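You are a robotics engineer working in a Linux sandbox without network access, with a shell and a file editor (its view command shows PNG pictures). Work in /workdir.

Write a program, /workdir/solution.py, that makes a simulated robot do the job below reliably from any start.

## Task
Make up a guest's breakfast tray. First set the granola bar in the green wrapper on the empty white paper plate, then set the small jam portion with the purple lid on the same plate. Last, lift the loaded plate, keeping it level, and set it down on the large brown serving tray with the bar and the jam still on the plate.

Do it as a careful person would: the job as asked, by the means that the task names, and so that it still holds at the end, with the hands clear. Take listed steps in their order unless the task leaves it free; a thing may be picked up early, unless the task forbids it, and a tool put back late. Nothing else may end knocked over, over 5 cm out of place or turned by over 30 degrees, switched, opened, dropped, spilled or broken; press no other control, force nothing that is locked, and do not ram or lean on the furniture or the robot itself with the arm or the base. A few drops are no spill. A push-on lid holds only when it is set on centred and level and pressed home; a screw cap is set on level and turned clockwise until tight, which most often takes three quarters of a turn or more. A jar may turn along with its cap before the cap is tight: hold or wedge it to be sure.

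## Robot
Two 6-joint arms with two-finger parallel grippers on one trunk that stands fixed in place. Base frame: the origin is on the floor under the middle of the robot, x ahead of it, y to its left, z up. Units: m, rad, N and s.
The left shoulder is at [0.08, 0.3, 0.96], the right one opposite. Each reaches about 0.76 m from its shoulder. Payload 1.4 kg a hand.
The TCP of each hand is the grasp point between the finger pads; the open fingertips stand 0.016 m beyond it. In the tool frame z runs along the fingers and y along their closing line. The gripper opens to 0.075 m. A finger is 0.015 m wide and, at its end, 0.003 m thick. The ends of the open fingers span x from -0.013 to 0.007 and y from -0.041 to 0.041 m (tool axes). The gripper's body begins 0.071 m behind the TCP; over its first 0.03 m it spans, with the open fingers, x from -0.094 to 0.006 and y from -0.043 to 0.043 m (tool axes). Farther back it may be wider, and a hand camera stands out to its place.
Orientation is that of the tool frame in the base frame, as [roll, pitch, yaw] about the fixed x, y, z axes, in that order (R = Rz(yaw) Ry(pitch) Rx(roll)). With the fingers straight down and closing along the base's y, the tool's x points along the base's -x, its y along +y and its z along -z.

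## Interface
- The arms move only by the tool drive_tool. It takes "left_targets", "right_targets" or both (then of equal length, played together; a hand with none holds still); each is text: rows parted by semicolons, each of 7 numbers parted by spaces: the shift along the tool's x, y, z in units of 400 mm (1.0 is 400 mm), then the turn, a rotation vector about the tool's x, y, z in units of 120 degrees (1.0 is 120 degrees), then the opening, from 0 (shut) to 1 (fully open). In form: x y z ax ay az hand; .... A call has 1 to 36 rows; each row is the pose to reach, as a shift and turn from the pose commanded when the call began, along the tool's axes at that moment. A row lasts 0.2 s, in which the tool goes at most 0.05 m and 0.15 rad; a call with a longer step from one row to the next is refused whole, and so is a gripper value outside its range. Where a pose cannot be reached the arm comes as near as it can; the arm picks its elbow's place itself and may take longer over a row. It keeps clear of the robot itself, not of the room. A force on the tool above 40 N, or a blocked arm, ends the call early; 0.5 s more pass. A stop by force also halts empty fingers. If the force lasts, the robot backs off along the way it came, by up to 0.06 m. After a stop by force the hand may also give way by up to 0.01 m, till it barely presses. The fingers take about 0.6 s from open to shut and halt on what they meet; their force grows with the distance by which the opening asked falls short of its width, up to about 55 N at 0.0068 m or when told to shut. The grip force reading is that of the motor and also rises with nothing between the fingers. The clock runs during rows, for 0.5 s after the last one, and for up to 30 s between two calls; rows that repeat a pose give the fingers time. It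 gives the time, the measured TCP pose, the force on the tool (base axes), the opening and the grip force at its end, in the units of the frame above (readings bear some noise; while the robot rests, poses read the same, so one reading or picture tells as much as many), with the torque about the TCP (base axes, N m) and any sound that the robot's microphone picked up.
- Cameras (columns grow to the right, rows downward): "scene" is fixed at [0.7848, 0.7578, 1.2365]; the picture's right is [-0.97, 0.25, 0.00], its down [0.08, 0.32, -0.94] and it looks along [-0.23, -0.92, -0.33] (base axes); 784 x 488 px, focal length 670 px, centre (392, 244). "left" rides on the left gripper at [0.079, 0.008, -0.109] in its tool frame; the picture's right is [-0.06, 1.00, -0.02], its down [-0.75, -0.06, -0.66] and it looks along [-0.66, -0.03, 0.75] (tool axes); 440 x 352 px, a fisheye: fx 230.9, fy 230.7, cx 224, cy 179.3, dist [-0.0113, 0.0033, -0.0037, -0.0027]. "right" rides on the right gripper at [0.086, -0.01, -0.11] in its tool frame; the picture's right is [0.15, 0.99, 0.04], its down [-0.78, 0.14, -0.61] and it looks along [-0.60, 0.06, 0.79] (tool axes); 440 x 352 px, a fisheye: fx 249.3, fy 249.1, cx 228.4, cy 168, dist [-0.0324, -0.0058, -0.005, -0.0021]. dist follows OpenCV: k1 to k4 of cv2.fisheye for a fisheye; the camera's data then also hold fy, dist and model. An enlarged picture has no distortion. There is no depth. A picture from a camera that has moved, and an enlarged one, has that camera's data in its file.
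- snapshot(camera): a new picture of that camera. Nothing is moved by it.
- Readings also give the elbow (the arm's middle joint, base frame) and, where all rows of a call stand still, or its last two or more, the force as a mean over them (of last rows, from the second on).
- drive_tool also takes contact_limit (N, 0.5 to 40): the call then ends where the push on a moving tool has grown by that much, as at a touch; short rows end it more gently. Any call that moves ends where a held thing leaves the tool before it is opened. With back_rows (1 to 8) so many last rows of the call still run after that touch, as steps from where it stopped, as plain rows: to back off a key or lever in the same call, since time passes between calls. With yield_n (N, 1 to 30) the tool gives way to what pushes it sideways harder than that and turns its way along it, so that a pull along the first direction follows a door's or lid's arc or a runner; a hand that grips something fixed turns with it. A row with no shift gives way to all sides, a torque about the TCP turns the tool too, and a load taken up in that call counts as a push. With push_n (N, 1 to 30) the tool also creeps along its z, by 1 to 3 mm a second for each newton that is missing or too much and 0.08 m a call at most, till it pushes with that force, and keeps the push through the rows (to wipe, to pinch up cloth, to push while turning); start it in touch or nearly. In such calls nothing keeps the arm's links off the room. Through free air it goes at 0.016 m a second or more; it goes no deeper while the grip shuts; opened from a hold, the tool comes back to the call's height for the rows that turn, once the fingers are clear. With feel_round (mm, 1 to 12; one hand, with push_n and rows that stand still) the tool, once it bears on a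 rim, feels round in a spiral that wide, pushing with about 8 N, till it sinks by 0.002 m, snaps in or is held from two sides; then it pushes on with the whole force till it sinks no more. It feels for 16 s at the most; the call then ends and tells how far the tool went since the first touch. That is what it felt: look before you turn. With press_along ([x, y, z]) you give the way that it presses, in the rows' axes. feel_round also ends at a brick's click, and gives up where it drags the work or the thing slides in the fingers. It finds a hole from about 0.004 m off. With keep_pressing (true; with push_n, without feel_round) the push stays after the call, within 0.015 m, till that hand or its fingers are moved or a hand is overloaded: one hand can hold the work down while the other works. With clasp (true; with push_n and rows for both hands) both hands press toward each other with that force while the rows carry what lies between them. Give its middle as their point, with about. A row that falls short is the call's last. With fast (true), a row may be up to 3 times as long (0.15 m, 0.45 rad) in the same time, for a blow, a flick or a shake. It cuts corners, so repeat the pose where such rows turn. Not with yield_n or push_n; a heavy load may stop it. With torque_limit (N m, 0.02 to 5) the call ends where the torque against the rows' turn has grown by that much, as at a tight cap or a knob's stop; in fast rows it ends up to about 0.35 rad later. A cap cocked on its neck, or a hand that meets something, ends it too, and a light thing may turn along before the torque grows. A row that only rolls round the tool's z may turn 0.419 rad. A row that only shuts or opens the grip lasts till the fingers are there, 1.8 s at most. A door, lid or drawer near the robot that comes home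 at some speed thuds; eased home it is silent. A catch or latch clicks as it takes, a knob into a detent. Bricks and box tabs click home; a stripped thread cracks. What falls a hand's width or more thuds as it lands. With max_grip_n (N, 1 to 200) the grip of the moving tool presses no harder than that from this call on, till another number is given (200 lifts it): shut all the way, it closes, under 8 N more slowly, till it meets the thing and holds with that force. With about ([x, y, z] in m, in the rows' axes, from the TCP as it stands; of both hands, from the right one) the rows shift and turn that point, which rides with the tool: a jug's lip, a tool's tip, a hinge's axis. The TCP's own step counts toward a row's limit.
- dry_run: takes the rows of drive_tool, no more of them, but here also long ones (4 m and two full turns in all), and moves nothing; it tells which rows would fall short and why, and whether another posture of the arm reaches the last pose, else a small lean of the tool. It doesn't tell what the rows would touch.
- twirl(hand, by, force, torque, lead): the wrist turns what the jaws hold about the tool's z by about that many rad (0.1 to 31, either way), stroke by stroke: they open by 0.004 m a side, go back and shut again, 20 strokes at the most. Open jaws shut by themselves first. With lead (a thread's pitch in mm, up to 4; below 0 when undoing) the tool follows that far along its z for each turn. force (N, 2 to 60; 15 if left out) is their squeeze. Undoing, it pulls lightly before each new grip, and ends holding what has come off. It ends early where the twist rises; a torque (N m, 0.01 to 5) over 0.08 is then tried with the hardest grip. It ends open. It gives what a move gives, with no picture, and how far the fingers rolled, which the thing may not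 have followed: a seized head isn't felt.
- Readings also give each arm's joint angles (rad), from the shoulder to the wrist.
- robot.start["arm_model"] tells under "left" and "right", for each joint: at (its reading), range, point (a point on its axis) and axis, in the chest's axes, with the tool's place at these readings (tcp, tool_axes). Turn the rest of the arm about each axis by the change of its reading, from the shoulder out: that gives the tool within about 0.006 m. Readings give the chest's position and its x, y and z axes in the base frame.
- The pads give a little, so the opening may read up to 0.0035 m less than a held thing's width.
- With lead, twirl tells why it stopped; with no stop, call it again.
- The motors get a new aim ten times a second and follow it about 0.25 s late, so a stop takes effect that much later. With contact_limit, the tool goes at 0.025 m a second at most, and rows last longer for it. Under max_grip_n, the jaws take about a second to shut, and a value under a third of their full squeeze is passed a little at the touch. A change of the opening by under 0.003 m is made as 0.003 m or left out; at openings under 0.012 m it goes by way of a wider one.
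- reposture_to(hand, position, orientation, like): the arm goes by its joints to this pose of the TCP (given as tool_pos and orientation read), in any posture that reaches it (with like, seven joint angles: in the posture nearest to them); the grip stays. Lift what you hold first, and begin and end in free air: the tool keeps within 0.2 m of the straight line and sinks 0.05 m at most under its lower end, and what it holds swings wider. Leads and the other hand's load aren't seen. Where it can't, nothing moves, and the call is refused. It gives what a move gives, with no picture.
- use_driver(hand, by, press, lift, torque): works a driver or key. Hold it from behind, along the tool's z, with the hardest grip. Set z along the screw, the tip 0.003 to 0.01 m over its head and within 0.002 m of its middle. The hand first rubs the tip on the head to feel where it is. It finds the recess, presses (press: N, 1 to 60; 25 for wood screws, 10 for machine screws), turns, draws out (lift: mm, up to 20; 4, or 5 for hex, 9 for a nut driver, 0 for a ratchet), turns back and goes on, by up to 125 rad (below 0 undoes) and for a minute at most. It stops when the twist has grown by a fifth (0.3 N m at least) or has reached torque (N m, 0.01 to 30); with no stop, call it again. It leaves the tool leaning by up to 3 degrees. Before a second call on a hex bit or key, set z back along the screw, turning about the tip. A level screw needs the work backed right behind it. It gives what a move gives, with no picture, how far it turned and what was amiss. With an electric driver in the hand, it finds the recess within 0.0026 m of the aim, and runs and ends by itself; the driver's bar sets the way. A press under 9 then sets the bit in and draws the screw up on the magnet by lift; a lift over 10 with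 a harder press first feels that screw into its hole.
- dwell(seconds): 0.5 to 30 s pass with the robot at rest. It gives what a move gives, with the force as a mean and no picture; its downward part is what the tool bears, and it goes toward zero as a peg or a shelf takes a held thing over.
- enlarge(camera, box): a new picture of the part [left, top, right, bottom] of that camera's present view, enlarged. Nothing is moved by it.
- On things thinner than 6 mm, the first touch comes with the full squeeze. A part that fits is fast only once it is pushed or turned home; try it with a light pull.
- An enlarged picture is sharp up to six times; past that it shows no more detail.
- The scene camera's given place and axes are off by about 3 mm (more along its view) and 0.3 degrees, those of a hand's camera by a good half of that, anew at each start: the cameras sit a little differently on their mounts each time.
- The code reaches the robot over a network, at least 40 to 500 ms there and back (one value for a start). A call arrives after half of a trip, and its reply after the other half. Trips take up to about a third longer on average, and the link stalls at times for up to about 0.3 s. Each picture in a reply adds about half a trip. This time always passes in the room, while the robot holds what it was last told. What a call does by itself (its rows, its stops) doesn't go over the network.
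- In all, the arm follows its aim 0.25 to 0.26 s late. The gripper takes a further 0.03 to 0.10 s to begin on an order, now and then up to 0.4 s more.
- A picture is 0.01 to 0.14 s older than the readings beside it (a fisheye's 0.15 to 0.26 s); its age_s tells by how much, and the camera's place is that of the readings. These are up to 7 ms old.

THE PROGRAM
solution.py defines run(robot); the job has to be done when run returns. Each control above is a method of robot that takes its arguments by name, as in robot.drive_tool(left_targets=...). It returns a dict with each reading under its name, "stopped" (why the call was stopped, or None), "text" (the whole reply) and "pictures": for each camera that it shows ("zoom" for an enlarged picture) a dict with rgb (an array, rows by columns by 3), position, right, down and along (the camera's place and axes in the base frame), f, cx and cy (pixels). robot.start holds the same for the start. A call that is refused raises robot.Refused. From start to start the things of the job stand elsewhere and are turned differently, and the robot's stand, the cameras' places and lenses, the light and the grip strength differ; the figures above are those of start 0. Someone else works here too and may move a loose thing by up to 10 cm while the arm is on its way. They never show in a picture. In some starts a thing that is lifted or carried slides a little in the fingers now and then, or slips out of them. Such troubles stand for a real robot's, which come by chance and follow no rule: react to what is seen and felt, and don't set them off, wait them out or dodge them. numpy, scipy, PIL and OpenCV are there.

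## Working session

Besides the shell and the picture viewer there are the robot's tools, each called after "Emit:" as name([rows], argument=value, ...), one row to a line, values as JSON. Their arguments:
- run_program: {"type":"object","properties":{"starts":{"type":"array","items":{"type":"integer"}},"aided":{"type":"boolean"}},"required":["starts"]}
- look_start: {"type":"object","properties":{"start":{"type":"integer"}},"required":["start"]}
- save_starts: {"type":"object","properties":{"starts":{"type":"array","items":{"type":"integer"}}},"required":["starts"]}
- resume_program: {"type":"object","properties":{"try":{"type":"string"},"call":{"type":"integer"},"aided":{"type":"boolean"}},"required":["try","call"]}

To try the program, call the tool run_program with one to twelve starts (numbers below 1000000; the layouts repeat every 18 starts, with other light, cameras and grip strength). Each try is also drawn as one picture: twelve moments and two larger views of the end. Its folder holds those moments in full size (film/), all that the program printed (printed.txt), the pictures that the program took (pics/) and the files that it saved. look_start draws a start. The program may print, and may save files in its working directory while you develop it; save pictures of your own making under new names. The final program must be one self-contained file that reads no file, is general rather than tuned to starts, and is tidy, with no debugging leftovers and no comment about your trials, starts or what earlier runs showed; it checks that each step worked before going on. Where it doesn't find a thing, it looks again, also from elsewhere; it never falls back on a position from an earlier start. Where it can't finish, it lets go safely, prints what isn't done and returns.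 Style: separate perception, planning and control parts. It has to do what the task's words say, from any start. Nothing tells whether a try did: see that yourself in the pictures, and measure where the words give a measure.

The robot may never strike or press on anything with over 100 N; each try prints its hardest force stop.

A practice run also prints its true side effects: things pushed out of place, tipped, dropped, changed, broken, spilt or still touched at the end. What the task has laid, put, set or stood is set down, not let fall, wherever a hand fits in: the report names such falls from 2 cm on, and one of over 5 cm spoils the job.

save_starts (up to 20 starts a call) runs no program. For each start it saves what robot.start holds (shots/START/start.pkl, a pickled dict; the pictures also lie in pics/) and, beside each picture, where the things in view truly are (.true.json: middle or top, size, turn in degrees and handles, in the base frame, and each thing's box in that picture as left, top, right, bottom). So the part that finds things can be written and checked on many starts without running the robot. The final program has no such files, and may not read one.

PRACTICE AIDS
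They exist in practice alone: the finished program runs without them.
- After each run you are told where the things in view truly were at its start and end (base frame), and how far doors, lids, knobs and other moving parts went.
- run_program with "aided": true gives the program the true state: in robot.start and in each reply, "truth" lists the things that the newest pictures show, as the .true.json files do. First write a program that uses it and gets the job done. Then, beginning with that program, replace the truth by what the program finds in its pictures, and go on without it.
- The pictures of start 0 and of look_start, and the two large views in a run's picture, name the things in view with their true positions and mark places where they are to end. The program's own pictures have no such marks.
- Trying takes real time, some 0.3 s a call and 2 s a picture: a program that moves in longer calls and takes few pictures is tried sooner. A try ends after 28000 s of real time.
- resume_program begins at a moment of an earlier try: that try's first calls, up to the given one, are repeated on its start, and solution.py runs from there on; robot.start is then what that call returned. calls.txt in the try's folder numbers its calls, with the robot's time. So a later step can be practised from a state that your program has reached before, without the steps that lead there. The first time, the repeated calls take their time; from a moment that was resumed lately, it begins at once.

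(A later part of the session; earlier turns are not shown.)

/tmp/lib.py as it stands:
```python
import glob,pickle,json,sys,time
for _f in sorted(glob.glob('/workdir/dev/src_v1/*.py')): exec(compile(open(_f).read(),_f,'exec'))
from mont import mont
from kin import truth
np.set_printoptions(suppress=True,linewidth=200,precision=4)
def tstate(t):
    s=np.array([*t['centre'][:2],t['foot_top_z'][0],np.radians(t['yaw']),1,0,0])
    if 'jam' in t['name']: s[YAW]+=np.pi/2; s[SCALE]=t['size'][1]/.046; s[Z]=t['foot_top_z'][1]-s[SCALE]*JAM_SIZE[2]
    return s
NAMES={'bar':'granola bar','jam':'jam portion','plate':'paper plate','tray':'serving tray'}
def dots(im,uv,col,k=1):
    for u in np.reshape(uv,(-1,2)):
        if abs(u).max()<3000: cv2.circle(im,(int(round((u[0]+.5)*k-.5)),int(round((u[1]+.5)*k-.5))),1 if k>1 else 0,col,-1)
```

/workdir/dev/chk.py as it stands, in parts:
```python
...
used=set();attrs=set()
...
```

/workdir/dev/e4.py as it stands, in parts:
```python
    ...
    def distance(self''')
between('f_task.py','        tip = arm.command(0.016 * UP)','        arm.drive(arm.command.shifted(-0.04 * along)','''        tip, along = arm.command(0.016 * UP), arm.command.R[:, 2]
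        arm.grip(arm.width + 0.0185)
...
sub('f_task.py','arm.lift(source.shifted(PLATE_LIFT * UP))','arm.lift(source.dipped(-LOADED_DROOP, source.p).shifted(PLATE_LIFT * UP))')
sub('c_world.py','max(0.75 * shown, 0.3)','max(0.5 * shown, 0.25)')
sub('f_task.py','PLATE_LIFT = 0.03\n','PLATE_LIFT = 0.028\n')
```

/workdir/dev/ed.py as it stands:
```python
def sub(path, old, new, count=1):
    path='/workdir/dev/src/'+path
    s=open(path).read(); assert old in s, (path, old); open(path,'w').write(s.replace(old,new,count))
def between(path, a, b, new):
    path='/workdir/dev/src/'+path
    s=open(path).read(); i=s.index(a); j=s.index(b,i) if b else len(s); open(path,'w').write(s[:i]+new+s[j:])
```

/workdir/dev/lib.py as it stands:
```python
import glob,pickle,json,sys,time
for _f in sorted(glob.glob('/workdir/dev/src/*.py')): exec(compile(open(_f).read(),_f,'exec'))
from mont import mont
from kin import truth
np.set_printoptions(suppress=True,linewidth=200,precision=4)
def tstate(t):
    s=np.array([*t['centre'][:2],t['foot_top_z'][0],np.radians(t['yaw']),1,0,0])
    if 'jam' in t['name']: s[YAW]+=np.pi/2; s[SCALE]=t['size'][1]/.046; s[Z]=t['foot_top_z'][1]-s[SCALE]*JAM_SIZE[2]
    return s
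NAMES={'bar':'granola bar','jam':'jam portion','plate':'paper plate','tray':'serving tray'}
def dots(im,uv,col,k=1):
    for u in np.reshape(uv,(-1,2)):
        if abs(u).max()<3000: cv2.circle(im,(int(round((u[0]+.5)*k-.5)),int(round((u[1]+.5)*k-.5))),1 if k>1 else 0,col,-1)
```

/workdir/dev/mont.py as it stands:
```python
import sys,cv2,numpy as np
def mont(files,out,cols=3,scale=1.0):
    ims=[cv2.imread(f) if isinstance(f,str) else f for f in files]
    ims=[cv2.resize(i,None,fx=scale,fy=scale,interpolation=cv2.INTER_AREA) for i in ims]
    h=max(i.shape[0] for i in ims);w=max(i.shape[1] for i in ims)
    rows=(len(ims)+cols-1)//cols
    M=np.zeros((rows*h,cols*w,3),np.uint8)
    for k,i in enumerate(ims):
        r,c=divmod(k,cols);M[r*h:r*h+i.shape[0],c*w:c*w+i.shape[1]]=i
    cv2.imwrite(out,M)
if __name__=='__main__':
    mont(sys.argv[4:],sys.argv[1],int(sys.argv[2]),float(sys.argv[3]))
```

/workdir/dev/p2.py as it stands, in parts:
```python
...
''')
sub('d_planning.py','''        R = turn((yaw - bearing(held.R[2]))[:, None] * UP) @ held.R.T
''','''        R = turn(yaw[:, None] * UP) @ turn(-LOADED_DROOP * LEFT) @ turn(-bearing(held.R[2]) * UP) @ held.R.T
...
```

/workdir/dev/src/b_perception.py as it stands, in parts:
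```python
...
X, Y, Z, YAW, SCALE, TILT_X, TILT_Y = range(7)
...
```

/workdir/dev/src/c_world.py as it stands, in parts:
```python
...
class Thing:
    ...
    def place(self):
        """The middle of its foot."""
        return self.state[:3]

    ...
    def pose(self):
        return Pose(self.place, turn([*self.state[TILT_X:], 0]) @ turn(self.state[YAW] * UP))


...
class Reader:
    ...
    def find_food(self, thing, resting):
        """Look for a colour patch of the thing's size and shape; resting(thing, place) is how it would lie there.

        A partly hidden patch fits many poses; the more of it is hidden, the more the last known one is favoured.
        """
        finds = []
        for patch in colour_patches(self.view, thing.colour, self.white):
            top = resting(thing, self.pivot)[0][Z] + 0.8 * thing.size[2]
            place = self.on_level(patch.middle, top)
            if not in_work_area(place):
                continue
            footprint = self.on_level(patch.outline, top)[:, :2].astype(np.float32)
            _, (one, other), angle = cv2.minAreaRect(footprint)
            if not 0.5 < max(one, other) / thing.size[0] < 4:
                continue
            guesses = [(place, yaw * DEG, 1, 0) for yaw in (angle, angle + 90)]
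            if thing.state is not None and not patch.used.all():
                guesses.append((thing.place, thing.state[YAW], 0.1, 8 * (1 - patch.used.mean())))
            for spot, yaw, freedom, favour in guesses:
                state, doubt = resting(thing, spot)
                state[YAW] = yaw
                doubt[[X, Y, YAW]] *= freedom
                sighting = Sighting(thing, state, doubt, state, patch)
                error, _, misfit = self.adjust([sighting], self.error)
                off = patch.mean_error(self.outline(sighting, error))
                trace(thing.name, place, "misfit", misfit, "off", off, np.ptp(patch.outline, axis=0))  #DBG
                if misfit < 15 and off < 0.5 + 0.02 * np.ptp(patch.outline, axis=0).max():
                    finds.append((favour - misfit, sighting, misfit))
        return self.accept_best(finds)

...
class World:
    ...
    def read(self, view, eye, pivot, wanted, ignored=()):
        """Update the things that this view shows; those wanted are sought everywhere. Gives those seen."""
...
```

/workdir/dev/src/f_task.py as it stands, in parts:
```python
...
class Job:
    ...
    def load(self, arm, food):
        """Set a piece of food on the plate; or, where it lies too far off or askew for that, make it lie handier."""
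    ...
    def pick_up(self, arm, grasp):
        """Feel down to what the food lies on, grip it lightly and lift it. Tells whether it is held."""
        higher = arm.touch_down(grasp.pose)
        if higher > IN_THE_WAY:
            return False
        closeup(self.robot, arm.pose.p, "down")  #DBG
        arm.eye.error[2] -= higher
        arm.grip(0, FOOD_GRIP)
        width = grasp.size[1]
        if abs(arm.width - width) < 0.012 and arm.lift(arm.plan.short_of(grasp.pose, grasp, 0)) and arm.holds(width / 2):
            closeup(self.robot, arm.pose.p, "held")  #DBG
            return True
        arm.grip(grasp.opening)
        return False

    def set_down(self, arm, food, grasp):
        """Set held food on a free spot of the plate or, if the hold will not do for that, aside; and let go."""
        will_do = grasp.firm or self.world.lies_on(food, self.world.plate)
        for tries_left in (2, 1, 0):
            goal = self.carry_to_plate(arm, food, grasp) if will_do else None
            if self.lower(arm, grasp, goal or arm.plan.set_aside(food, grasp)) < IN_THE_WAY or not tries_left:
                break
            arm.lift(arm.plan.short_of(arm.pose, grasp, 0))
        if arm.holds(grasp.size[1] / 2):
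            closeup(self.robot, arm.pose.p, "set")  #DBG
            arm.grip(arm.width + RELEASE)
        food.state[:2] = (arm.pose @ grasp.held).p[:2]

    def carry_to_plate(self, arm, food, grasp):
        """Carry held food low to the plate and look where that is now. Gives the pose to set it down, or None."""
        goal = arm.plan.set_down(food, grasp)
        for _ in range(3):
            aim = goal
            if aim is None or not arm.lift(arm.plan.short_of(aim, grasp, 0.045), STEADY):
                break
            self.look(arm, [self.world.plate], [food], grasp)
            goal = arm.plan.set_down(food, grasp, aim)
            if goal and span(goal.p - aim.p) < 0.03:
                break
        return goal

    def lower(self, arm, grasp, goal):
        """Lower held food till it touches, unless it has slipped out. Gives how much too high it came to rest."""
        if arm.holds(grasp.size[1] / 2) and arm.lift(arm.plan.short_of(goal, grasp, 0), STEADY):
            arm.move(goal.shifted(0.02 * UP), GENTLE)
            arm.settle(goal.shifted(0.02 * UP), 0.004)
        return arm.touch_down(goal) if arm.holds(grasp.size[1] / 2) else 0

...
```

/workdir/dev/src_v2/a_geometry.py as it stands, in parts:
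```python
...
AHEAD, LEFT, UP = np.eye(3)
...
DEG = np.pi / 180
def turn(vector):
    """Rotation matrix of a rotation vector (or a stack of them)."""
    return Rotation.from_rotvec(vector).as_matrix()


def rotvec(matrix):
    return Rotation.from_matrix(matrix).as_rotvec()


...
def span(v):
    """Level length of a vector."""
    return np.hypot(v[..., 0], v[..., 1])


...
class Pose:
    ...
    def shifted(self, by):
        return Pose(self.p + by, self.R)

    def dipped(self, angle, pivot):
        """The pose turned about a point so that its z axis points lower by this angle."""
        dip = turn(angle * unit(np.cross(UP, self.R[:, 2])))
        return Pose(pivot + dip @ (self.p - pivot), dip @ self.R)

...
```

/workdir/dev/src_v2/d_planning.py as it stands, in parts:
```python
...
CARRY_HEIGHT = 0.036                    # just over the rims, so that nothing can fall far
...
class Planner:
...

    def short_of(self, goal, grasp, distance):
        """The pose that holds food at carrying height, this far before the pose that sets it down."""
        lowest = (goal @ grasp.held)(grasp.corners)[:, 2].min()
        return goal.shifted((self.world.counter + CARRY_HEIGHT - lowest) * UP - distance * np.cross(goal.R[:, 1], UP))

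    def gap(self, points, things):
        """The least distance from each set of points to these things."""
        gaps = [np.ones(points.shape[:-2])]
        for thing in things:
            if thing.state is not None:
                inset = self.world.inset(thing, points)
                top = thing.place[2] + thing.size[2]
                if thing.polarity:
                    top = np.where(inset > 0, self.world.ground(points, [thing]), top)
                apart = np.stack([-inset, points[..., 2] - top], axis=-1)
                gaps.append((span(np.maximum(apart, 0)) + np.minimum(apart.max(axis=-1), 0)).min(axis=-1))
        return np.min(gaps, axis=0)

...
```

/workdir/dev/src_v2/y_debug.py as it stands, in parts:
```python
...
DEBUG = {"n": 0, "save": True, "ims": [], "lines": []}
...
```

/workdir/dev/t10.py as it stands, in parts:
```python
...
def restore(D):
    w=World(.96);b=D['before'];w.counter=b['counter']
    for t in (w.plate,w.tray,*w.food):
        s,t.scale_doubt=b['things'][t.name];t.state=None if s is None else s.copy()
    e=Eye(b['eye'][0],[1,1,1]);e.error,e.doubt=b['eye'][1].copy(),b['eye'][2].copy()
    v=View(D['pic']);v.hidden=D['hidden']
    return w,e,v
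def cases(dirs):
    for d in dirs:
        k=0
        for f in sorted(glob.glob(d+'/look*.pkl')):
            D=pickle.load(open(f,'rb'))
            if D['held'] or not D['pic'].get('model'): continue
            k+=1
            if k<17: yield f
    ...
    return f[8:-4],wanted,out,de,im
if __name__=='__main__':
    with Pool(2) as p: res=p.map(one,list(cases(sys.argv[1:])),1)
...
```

View /workdir/dev/m1.png

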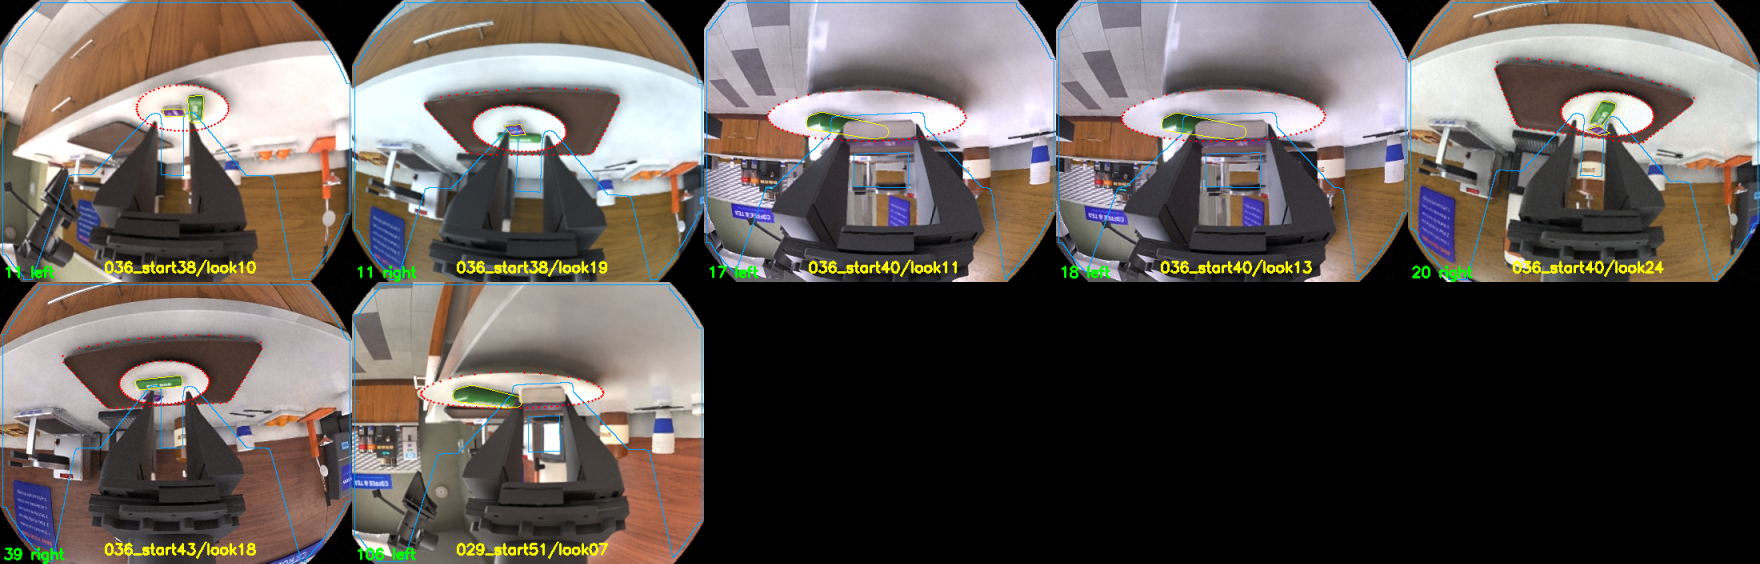

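```bash
cd /workdir/dev; python3 - <<'EOF'
import pickle
for r in pickle.load(open('t13.pkl','rb')):
    print(r[0],r[1]); 
    for l in r[3]: 
        if 'plate' not in l[:6]: print('   ',l[:330])
EOF
grep -h -E "LOOK (9|10|11) " ../runs/036_start38/notes.txt | cut -c60-330; grep -h -E "LOOK (6|7|8) " ../runs/029_start51/notes.txt | cut -c60-330
```

```text
036_start38/look10 ['jam portion 13']
    granola bar [0.6562 0.0021 0.8751] misfit 1.248 off 0.1352 [20.25 31.  ]
    granola bar [0.6562 0.0021 0.8751] misfit 0.01727 off 0.09884 [20.25 31.  ]
    granola bar [0.6562 0.0021 0.8751] misfit 4.64 off 0.4348 [20.25 31.  ]
    granola bar accept? 0.003313 alone 0.01727
    jam portion [ 0.652  -0.0573  0.8739] misfit 0.3569 off 0.4105 [28.25 11.25]
    jam portion [ 0.652  -0.0573  0.8739] misfit 1.487 off 0.9773 [28.25 11.25]
    jam portion [ 0.652  -0.0573  0.8739] misfit 2.42 off 0.8436 [28.25 11.25]
    jam portion accept? 1.622 alone 2.42
    LOOK 11 left err [ 2.5014 -1.6935 20.3205] +- [0.6688 0.5233 3.2001] | plate [ 0.651 -0.029  0.863  0.     1.     0.     0.   ] | granola bar [  0.662   0.001   0.869 154.197   1.     -0.009   0.009] | jam portion [ 0.633 -0.041  0.871 62.223  0.959  0.473  1.028]
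036_start38/look19 ['miss granola bar']
    tray shown 0.85 traced 0.602 merit 0.3045 [ 0.7377 -0.4438]
    tray accept? 1.515 alone 1.397
    jam portion [ 0.7306 -0.4603  0.8739] misfit 0.325 off 0.4261 [26.   14.75]
    jam portion [ 0.7306 -0.4603  0.8739] misfit 1.086 off 0.8545 [26.   14.75]
    jam portion [ 0.7306 -0.4603  0.8739] misfit 2.204 off 1.3 [26.   14.75]
    jam portion accept? 0.08744 alone 0.325
    LOOK 11 right err [-1.4987 -0.7177  2.8982] +- [0.4264 0.3487 2.4802] | plate [ 0.721 -0.449  0.873  0.     1.003 -0.106 -0.714] | tray [  0.734  -0.443   0.863 -92.757   0.989   0.      0.   ] | jam portion [ 0.704 -0.453  0.877  4.296  0.951 -0.803  0.426]
036_start40/look11 ['granola bar 27']
    granola bar [0.5413 0.0741 0.8916] misfit 0.5932 off 0.5363 [38.75 24.  ]
    granola bar [0.5413 0.0741 0.8916] misfit 0.7232 off 0.542 [38.75 24.  ]
    granola bar [0.5413 0.0741 0.8916] misfit 0.2987 off 0.3487 [38.75 24.  ]
    granola bar accept? -0.06969 alone 0.2987
    LOOK 17 left err [ 0.0894 -3.8815  6.054 ] +- [0.2563 0.1985 0.533 ] | plate [0.592 0.037 0.869 0.    1.    0.    0.   ] | granola bar [  0.579   0.014   0.874 151.548   0.999   0.265  -0.481]
036_start40/look13 ['granola bar 25']
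    granola bar [0.5391 0.0687 0.8898] misfit 0.5815 off 0.5343 [32.75 24.25]
    granola bar [0.5391 0.0687 0.8898] misfit 0.7306 off 0.5713 [32.75 24.25]
    granola bar [0.5391 0.0687 0.8898] misfit 0.2047 off 0.3311 [32.75 24.25]
    granola bar accept? 0.03227 alone 0.2047
    LOOK 18 left err [-0.1795 -3.9909  6.0727] +- [0.253  0.1916 0.4843] | plate [0.593 0.04  0.869 0.    1.    0.    0.   ] | granola bar [  0.581   0.017   0.874 153.568   0.999   0.292  -0.537]
036_start40/look24 ['jam portion 24']
    tray shown 0.8667 traced 0.693 merit 0.3896 [ 0.7273 -0.3141]
    tray accept? -0.279 alone 4.664
    granola bar [ 0.7268 -0.2859  0.8811] misfit 3.394 off 0.6674 [32. 28.]
    granola bar [ 0.7268 -0.2859  0.8811] misfit 2.211 off 0.6561 [32. 28.]
    granola bar [ 0.7268 -0.2859  0.8811] misfit 5.394 off 0.8151 [32. 28.]
    granola bar accept? -1.333 alone 2.211
    jam portion [ 0.8438 -0.287   0.8799] misfit 0.5154 off 0.4698 [23.5 14. ]
    jam portion [ 0.8438 -0.287   0.8799] misfit 1.279 off 0.9308 [23.5 14. ]
    jam portion [ 0.8438 -0.287   0.8799] misfit 0.6768 off 0.5351 [23.5 14. ]
    jam portion accept? 1.768 alone 0.6768
    LOOK 20 right err [ 3.7112 -0.4766  2.3835] +- [0.4623 0.3625 2.4175] | plate [ 0.726 -0.274  0.878  0.     1.002  0.075 -0.113] | tray [  0.723  -0.316   0.869 -96.383   0.987   0.      0.   ] | granola bar [  0.721  -0.289   0.882 171.223   0.994   0.233   2.388] | jam portion [ 0.793 -0.286  0.885 39.853  1.042 -0.603 -0.211]
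036_start43/look18 ['miss jam portion']
    tray shown 0.8667 traced 0.7228 merit 0.4195 [ 0.7215 -0.3693]
    tray accept? 0.1727 alone 2.751
    granola bar [ 0.7346 -0.3809  0.8732] misfit 1.537 off 0.287 [57.75 16.5 ]
    granola bar [ 0.7346 -0.3809  0.8732] misfit 0.2871 off 0.2852 [57.75 16.5 ]
    granola bar [ 0.7346 -0.3809  0.8732] misfit 0.2816 off 0.2919 [57.75 16.5 ]
    granola bar accept? 0.01935 alone 0.2816
    LOOK 39 right err [-0.7503  2.1687 -0.645 ] +- [0.3861 0.3023 1.9212] | plate [ 0.733 -0.368  0.87   0.     1.002 -0.439 -0.009] | tray [  0.72   -0.369   0.861 -90.761   0.993   0.      0.   ] | granola bar [ 0.719 -0.379  0.875 94.01   0.994  0.08   0.476]
029_start51/look07 ['granola bar 29']
    granola bar [0.5766 0.0747 0.8991] misfit 0.6229 off 0.4404 [74.75 22.75]
    granola bar [0.5766 0.0747 0.8991] misfit 0.899 off 0.266 [74.75 22.75]
    granola bar [0.5766 0.0747 0.8991] misfit 1.546 off 0.4112 [74.75 22.75]
    granola bar accept? -0.2237 alone 1.546
    LOOK 106 left err [ 2.776  -1.9408  4.1655] +- [0.2731 0.2674 0.7457] | plate [0.627 0.014 0.872 0.    1.    0.    0.   ] | granola bar [  0.608  -0.008   0.879 143.632   1.002   0.837   0.734]
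 1.0792] | plate [ 0.665 -0.075  0.863  0.     1.     0.     0.   ] | granola bar [  0.665  -0.013   0.875 144.02    1.      2.181   1.898]
6 3.2469] | plate [ 0.653 -0.031  0.863  0.     1.001  0.     0.   ] | granola bar [  0.665  -0.001   0.869 154.128   1.     -0.012   0.032] | jam portion [ 0.643 -0.049  0.869 73.723  0.958  0.375  0.265]
 2.055] | plate [ 0.636 -0.056  0.863  0.     1.001  0.     0.   ] | tray [  0.725  -0.447   0.863 -91.846   1.      0.      0.   ] | granola bar [  0.649  -0.025   0.868 149.296   0.995  -0.092   0.792] | jam portion [ 0.63  -0.075  0.868 69.919  0.953 -0.502  0.265]
 2.36  ] | plate [0.627 0.028 0.872 0.    1.    0.    0.   ] | granola bar [  0.619   0.011   0.877 141.156   0.995   0.792   0.144] | jam portion [  0.732   0.191   0.872 172.697   0.933   0.      0.   ]
 0.7431] | plate [0.628 0.014 0.872 0.    1.    0.    0.   ] | granola bar [ 0.611  0.021  0.88  28.335  1.     0.46  -0.416]
 0.463 ] | plate [0.627 0.019 0.872 0.    1.    0.    0.   ] | granola bar [  0.614  -0.007   0.877 153.335   0.998   0.902   0.129]
```

```bash
cd /workdir/dev; R=../runs/036_start38; grep -E "LOOK|TRUTH|==|place|shown|touched" $R/notes.txt | sed -n '/== jam/,/== plate/p' | cut -c1-260; python3 mont.py m1.png 3 1.3 $R/look0[6789].jpg $R/look10.jpg
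```

```text
== jam portion left
plate shown 0.85 traced 0.514 merit 0.2165 [ 0.6454 -0.0428]
LOOK 7 left err [ 1.4611 -2.766   9.8595] +- [0.3188 0.3878 1.7189] | plate [ 0.645 -0.043  0.863  0.     1.     0.     0.   ] | granola bar [  0.649  -0.018   0.867 153.348   0.994   1.488   1.998] | jam portion [ 0.675  0.105  0.863 60.695  0.96   0.     0. 
touched [ 1.7885 -0.838  -3.1861]
TRUTH 04down | bar [0.642, -0.025, 0.874] y154 t0 | plat [0.635, -0.051, 0.869] y11 t0 | port [0.672, 0.099, 0.867] y-32 t0 | tray [0.739, -0.441, 0.869] y-92 t0
TRUTH 05held | bar [0.642, -0.025, 0.874] y154 t0 | plat [0.635, -0.051, 0.869] y11 t0 | port [0.673, 0.104, 0.902] y-32 t2 | tray [0.739, -0.441, 0.869] y-92 t0
== put jam portion
place jam portion cost 5.516 d [-0.048 -0.012] swing/tip [32.  3.] slack/over/near/lens [0.013 0.009 0.008 0.015]
plate shown 0.75 traced 0.2608 merit -0.001672 [ 0.649 -0.053]
plate shown 0.7333 traced 0.3048 merit 0.03705 [ 0.6742 -0.0586]
plate shown 0.75 traced 0.2807 merit 0.01696 [ 0.6644 -0.0533]
LOOK 8 left err [ 1.6493 -2.3167 17.8044] +- [0.3622 0.4713 1.2397] | plate [ 0.674 -0.059  0.863  0.     1.     0.     0.   ] | granola bar [  0.687  -0.009   0.87  120.166   1.      0.138   0.167]
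place jam portion cost 3.352 d [-0.036  0.018] swing/tip [16.  3.] slack/over/near/lens [0.015 0.001 0.012 0.015]
plate shown 0.75 traced 0.416 merit 0.1535 [ 0.6649 -0.0754]
plate shown 0.75 traced 0.421 merit 0.1585 [ 0.6656 -0.0753]
plate shown 0.75 traced 0.3937 merit 0.1312 [ 0.664  -0.0755]
LOOK 9 left err [ 2.9258 -1.7514 20.2172] +- [0.2868 0.4186 1.0792] | plate [ 0.665 -0.075  0.863  0.     1.     0.     0.   ] | granola bar [  0.665  -0.013   0.875 144.02    1.      2.181   1.898]
place jam portion cost 2.523 d [-0.036  0.012] swing/tip [16.  3.] slack/over/near/lens [0.015 0.    0.01  0.015]
touched [ 6.0519 -4.8592 10.586 ]
TRUTH 06set | bar [0.65, -0.023, 0.874] y150 t0 | plat [0.639, -0.053, 0.869] y11 t0 | port [0.632, -0.073, 0.874] y-19 t2 | tray [0.739, -0.441, 0.869] y-92 t0
plate shown 0.7333 traced 0.4208 merit 0.1408 [ 0.6532 -0.0308]
plate shown 0.7667 traced 0.4005 merit 0.1057 [ 0.648  -0.0288]
plate shown 0.7667 traced 0.4004 merit 0.1057 [ 0.648  -0.0288]
LOOK 10 left err [ 2.04   -1.7544 21.5859] +- [0.663  0.5156 3.2469] | plate [ 0.653 -0.031  0.863  0.     1.001  0.     0.   ] | granola bar [  0.665  -0.001   0.869 154.128   1.     -0.012   0.032] | jam portion [ 0.643 -0.049  0.869 73.723  0.958  0.375  0.
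plate shown 1 traced 0.7071 merit 0.3472 [ 0.6359 -0.0567]
tray shown 0.85 traced 0.4955 merit 0.198 [ 0.7263 -0.4472]
tray shown 0.85 traced 0.5027 merit 0.2049 [ 0.7243 -0.4472]
tray shown 0.85 traced 0.504 merit 0.206 [ 0.7241 -0.4472]
LOOK 11 right err [-1.7655 -0.197   7.9577] +- [0.236 0.311 2.055] | plate [ 0.636 -0.056  0.863  0.     1.001  0.     0.   ] | tray [  0.725  -0.447   0.863 -91.846   1.      0.      0.   ] | granola bar [  0.649  -0.025   0.868 149.296   0.995  -0.092   0.79
== plate right
```

View /workdir/dev/m1.png

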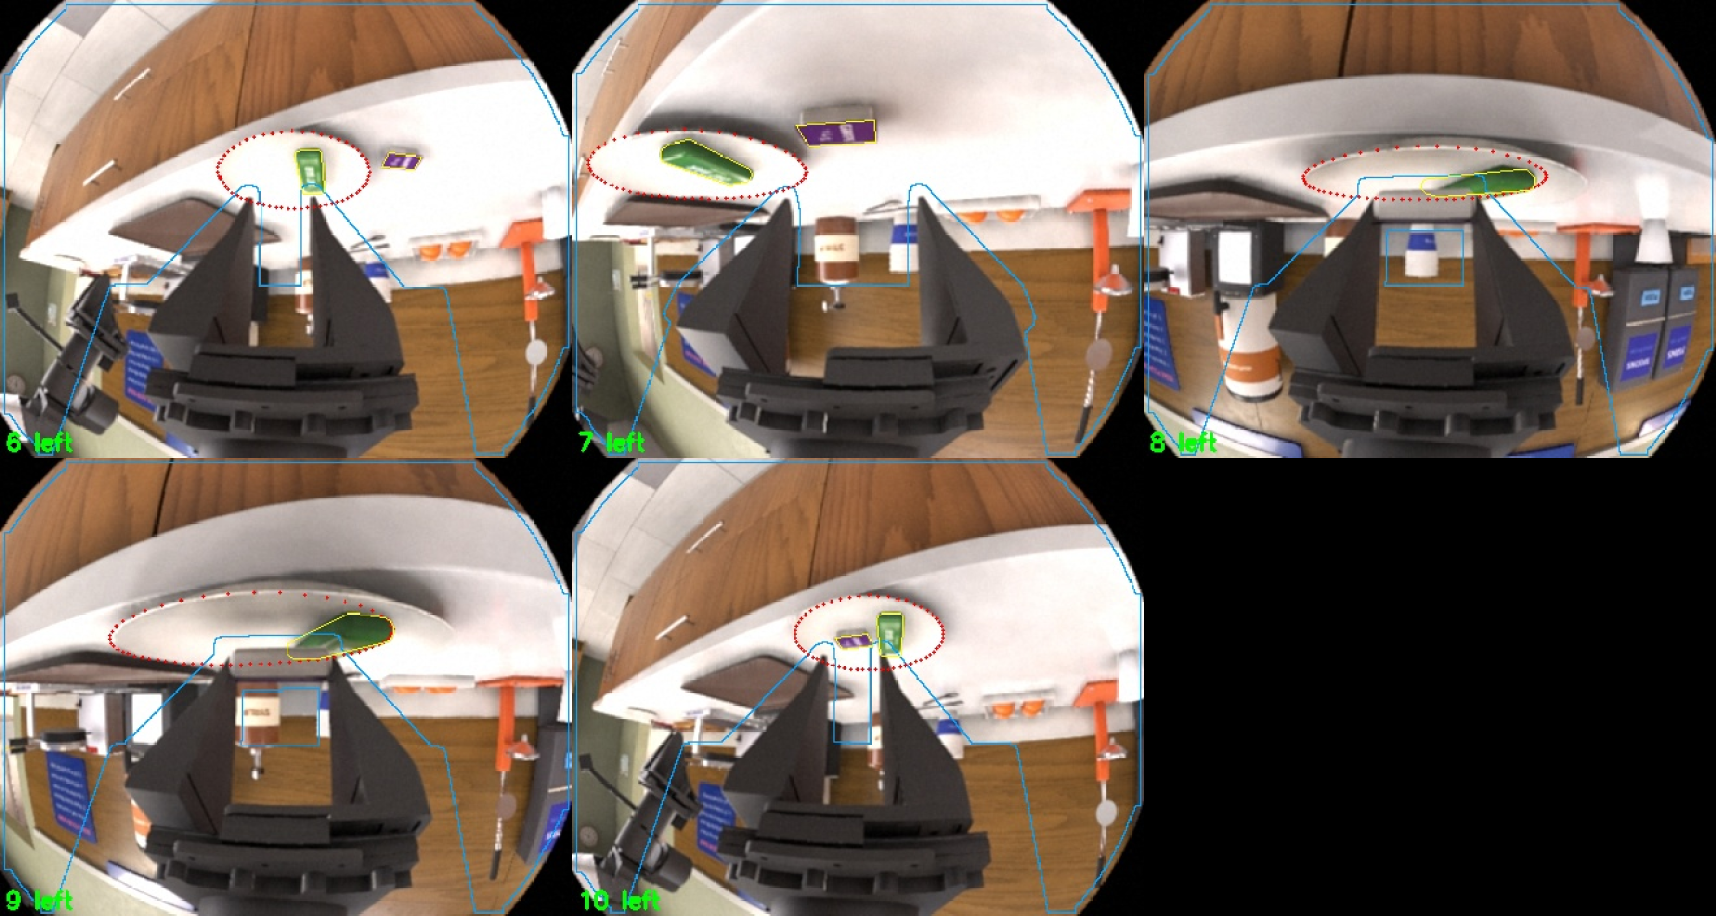

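```bash
cd /workdir/dev; cat > t17.py <<'EOF'
# carry looks: quality against camera height
from t10 import *
def one(f):
    D=pickle.load(open(f,'rb'))
    if D['held'] or len(D['ignored'])!=1: return None
    w,e,v=restore(D);DEBUG['lines'].clear();N={t.name:t for t in (w.plate,w.tray,*w.food)};p0=w.plate.place.copy();e0=e.error.copy()
    cam=D['pivot']+turn(e0*[1,1,0])@(v.camera.p-D['pivot'])+e0[2]*UP
    seen=w.read(v,e,D['pivot'],[N[n] for n in D['wanted']],[N[n] for n in D['ignored']])
    L=[l.split() for l in DEBUG['lines'] if l.startswith('plate shown')]
    im=DEBUG['ims'][-1];cv2.putText(im,f[8:-4],(130,340),0,.6,(0,255,255),2)
    return round((cam[2]-w.counter)*1e3),f[8:-4],D['ignored'][0][:3],w.plate in seen,round(max(float(l[4])/float(l[2]) for l in L),2),round(1e3*span(w.plate.place-p0)),round(1e3*(e.error[2]-e0[2]),1),im
if __name__=='__main__':
    fs=[f for d in sys.argv[1:] for f in sorted(glob.glob(d+'/look*.pkl'))]
    with Pool(2) as p: res=sorted([r for r in p.map(one,fs,1) if r],key=lambda r:r[:2])
    bad=[]
    for r in res:
        if r[0]<75 or r[4]<.6 or r[5]>15 or abs(r[6])>5: print(*r[:-1])
        if r[4]<.6 or r[5]>15 or abs(r[6])>5: bad.append(r[-1])
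    print(len(res),np.quantile([r[0] for r in res],[0,.1,.5,.9,1]))
    if bad: mont(bad[:20],'m1.png',5,.85)
EOF
python3 t17.py ../runs/02[6-9]_* ../runs/036_*
```

```text
56 029_start51/look07 jam True 0.69 14 -3.1
56 029_start51/look09 jam True 0.86 2 0.1
57 029_start45/look04 gra True 0.65 16 -2.2
60 036_start108/look04 gra True 0.83 25 -8.0
61 036_start40/look13 jam True 0.79 1 0.2
62 029_start38/look09 jam True 0.45 12 0.0
62 036_start38/look09 jam True 0.56 19 2.4
62 036_start52/look04 gra True 0.77 11 -6.2
63 029_start38/look08 jam True 0.37 21 2.1
63 029_start52/look04 gra True 0.79 10 -6.4
63 036_start38/look08 jam True 0.42 32 4.3
63 036_start40/look11 jam True 0.73 1 1.0
63 036_start41/look09 jam True 0.65 5 1.7
64 029_start23/look09 jam True 0.53 7 -2.1
65 029_start49/look04 gra True 0.83 20 1.3
66 036_start38/look05 gra True 0.7 11 0.4
67 029_start108/look04 gra True 0.89 24 -6.8
67 036_start52/look07 jam True 0.69 4 4.3
68 036_start40/look12 jam True 0.81 2 -0.1
69 029_start38/look05 gra True 0.63 9 -1.2
69 029_start52/look07 jam True 0.74 5 0.2
70 029_start51/look08 jam True 0.82 5 -0.1
71 036_start46/look05 gra True 0.81 5 -4.4
72 036_start43/look07 jam True 0.73 11 -0.7
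74 029_start23/look04 gra True 0.54 2 -5.0
82 036_start43/look04 gra True 0.79 13 -7.1
83 029_start47/look04 gra True 0.68 3 -5.3
84 029_start75/look07 jam True 0.55 4 -3.2
101 036_start44/look05 gra True 0.56 5 -0.4
102 028_start86/look09 jam True 0.53 5 -3.7
104 036_start44/look04 gra True 0.67 22 -3.4
106 028_start73/look04 gra True 0.88 16 -2.2
106 029_start62/look10 jam True 0.53 13 4.7
107 029_start10/look04 gra True 0.74 9 -6.1
109 028_start24/look04 gra True 0.62 17 -1.7
109 028_start75/look07 gra True 0.63 17 1.6
109 029_start49/look07 jam True 0.85 5 -5.5
110 029_start62/look04 gra True 0.74 24 -3.4
111 028_start62/look06 gra True 0.71 24 -2.1
113 029_start45/look08 jam True 0.73 23 -0.0
67 [ 56.   62.   86.  109.4 114. ]
```

View /workdir/dev/m1.png

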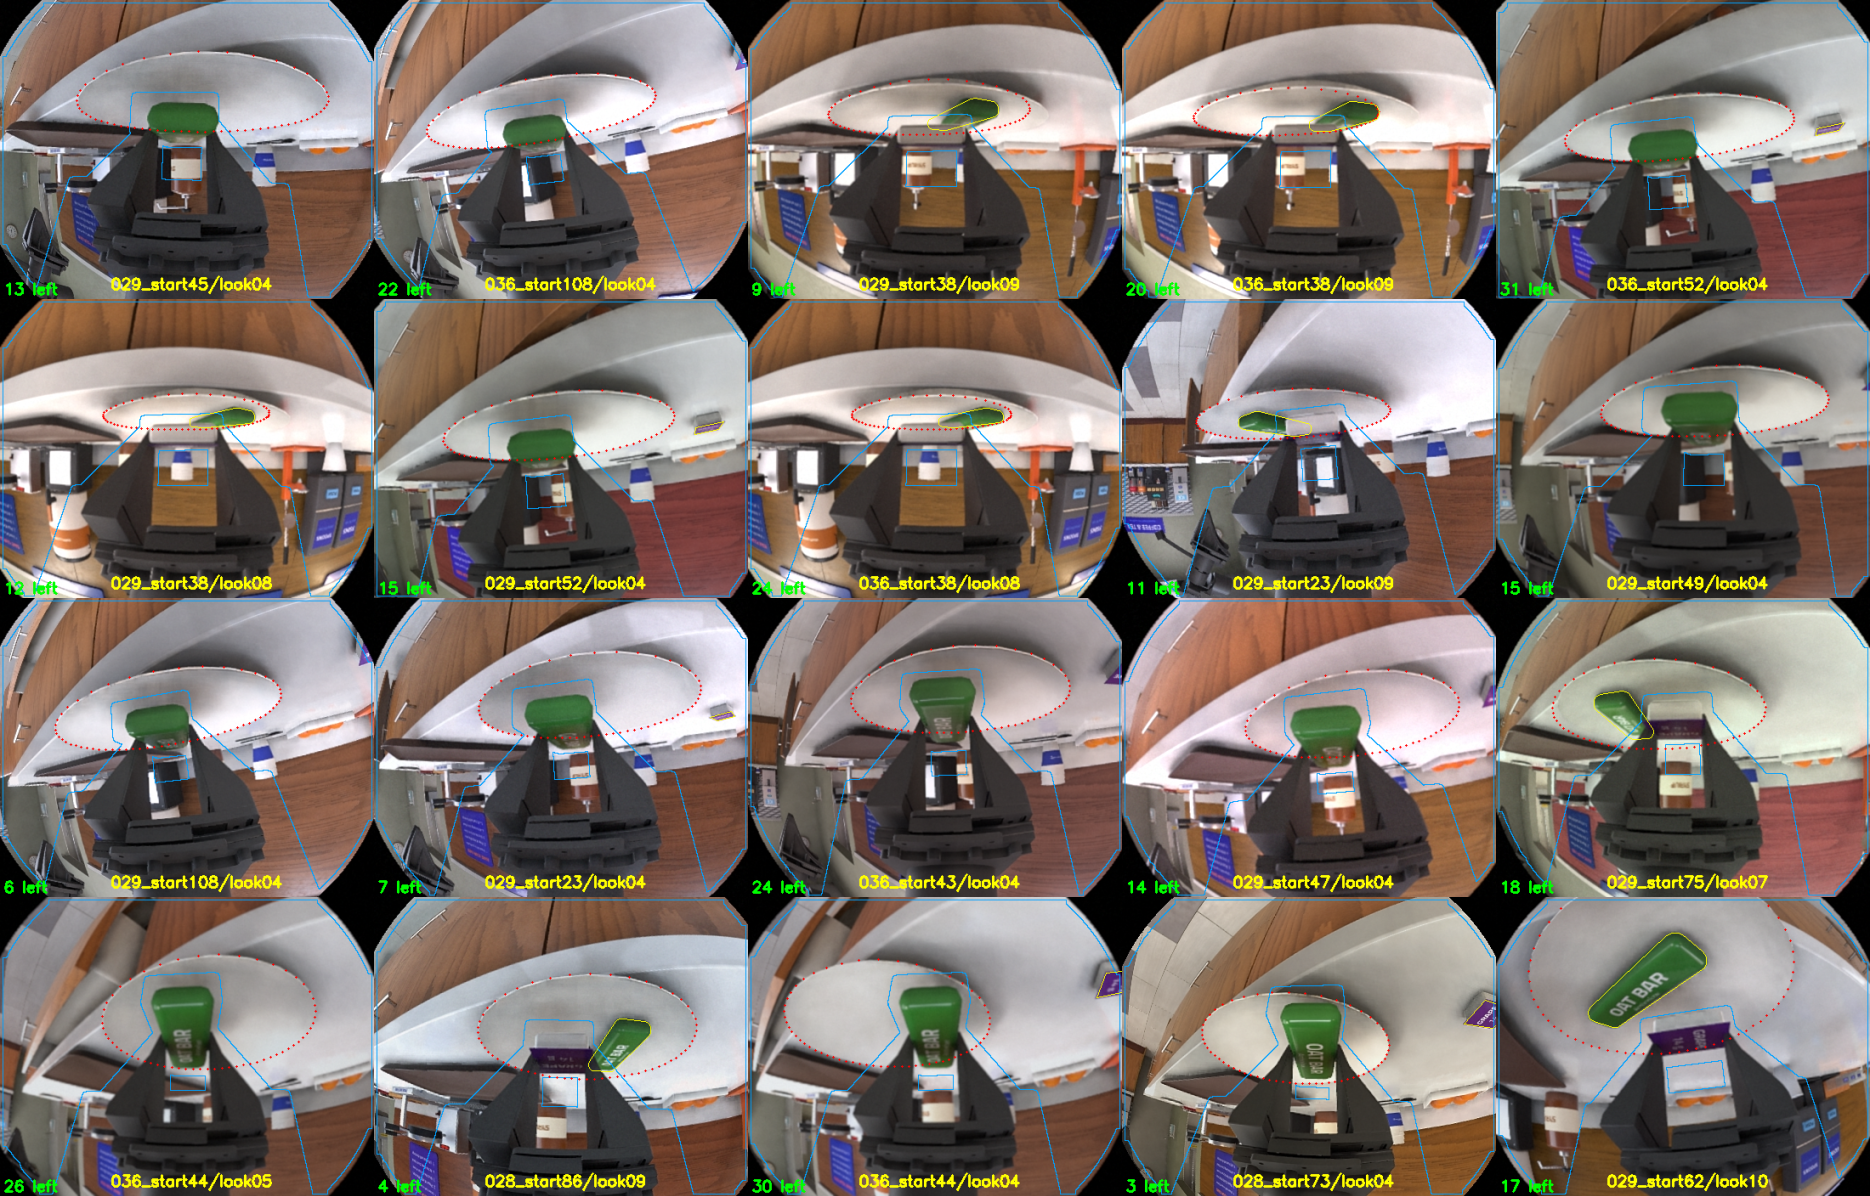

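```bash
cd /workdir/dev; cat > e5.py <<'EOF'
from ed import *
between('d_planning.py','    def short_of(','    def gap(','''    def carried(self, pose, grasp):
        """The pose over this one that holds food at carrying height."""
        lowest = (pose @ grasp.held)(grasp.corners)[:, 2].min()
        return pose.shifted((self.world.counter + CARRY_HEIGHT - lowest) * UP)

    def short_of(self, goal, grasp):
        """From where to look before setting food down. A leaning hand comes more upright, which raises its camera."""
        lean = np.arccos(-goal.R[2, 2])
        upright = goal.dipped(np.clip(lean - 30 * DEG, 0, 0.014 / grasp.size[0]), goal.p)
        return self.carried(upright, grasp).shifted(-0.045 * np.cross(goal.R[:, 1], UP))

''')
sub('d_planning.py','lean = np.arccos(-goal.R[2, 2])','lean = np.arctan2(span(goal.R[:, 2]), -goal.R[2, 2])')
sub('f_task.py','short_of(grasp.pose, grasp, 0)','carried(grasp.pose, grasp)')
sub('f_task.py','short_of(arm.pose, grasp, 0)','carried(arm.pose, grasp)')
sub('f_task.py','short_of(goal, grasp, 0)','carried(goal, grasp)')
sub('f_task.py','short_of(aim, grasp, 0.045)','short_of(aim, grasp)')
sub('f_task.py','''        food.state[:2] = (arm.pose @ grasp.held).p[:2]
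''','''        food.state[:2] = (arm.pose @ grasp.held).p[:2]
        food.state[YAW] += rotvec(arm.pose.R @ grasp.pose.R.T)[2]
''')
sub('c_world.py','8 * (1 - patch.used.mean())','5 * (1 - patch.used.mean())')
EOF
python3 e5.py; grep -n "short_of" src/*.py; python3 t13.py ../runs/036_start{38,40} ../runs/029_start51; ./mk.sh && python3 -c "import sys; sys.path.insert(0,'..'); import solution"
```

```text
src/d_planning.py:80:    def short_of(self, goal, grasp):
src/f_task.py:220:            if aim is None or not arm.lift(arm.plan.short_of(aim, grasp), STEADY):
036_start38/look19 ['miss granola bar']
036_start40/look11 ['granola bar 27']
036_start40/look13 ['granola bar 25']
036_start40/look24 ['jam portion 24']
029_start51/look07 ['granola bar 29']
63 5
```

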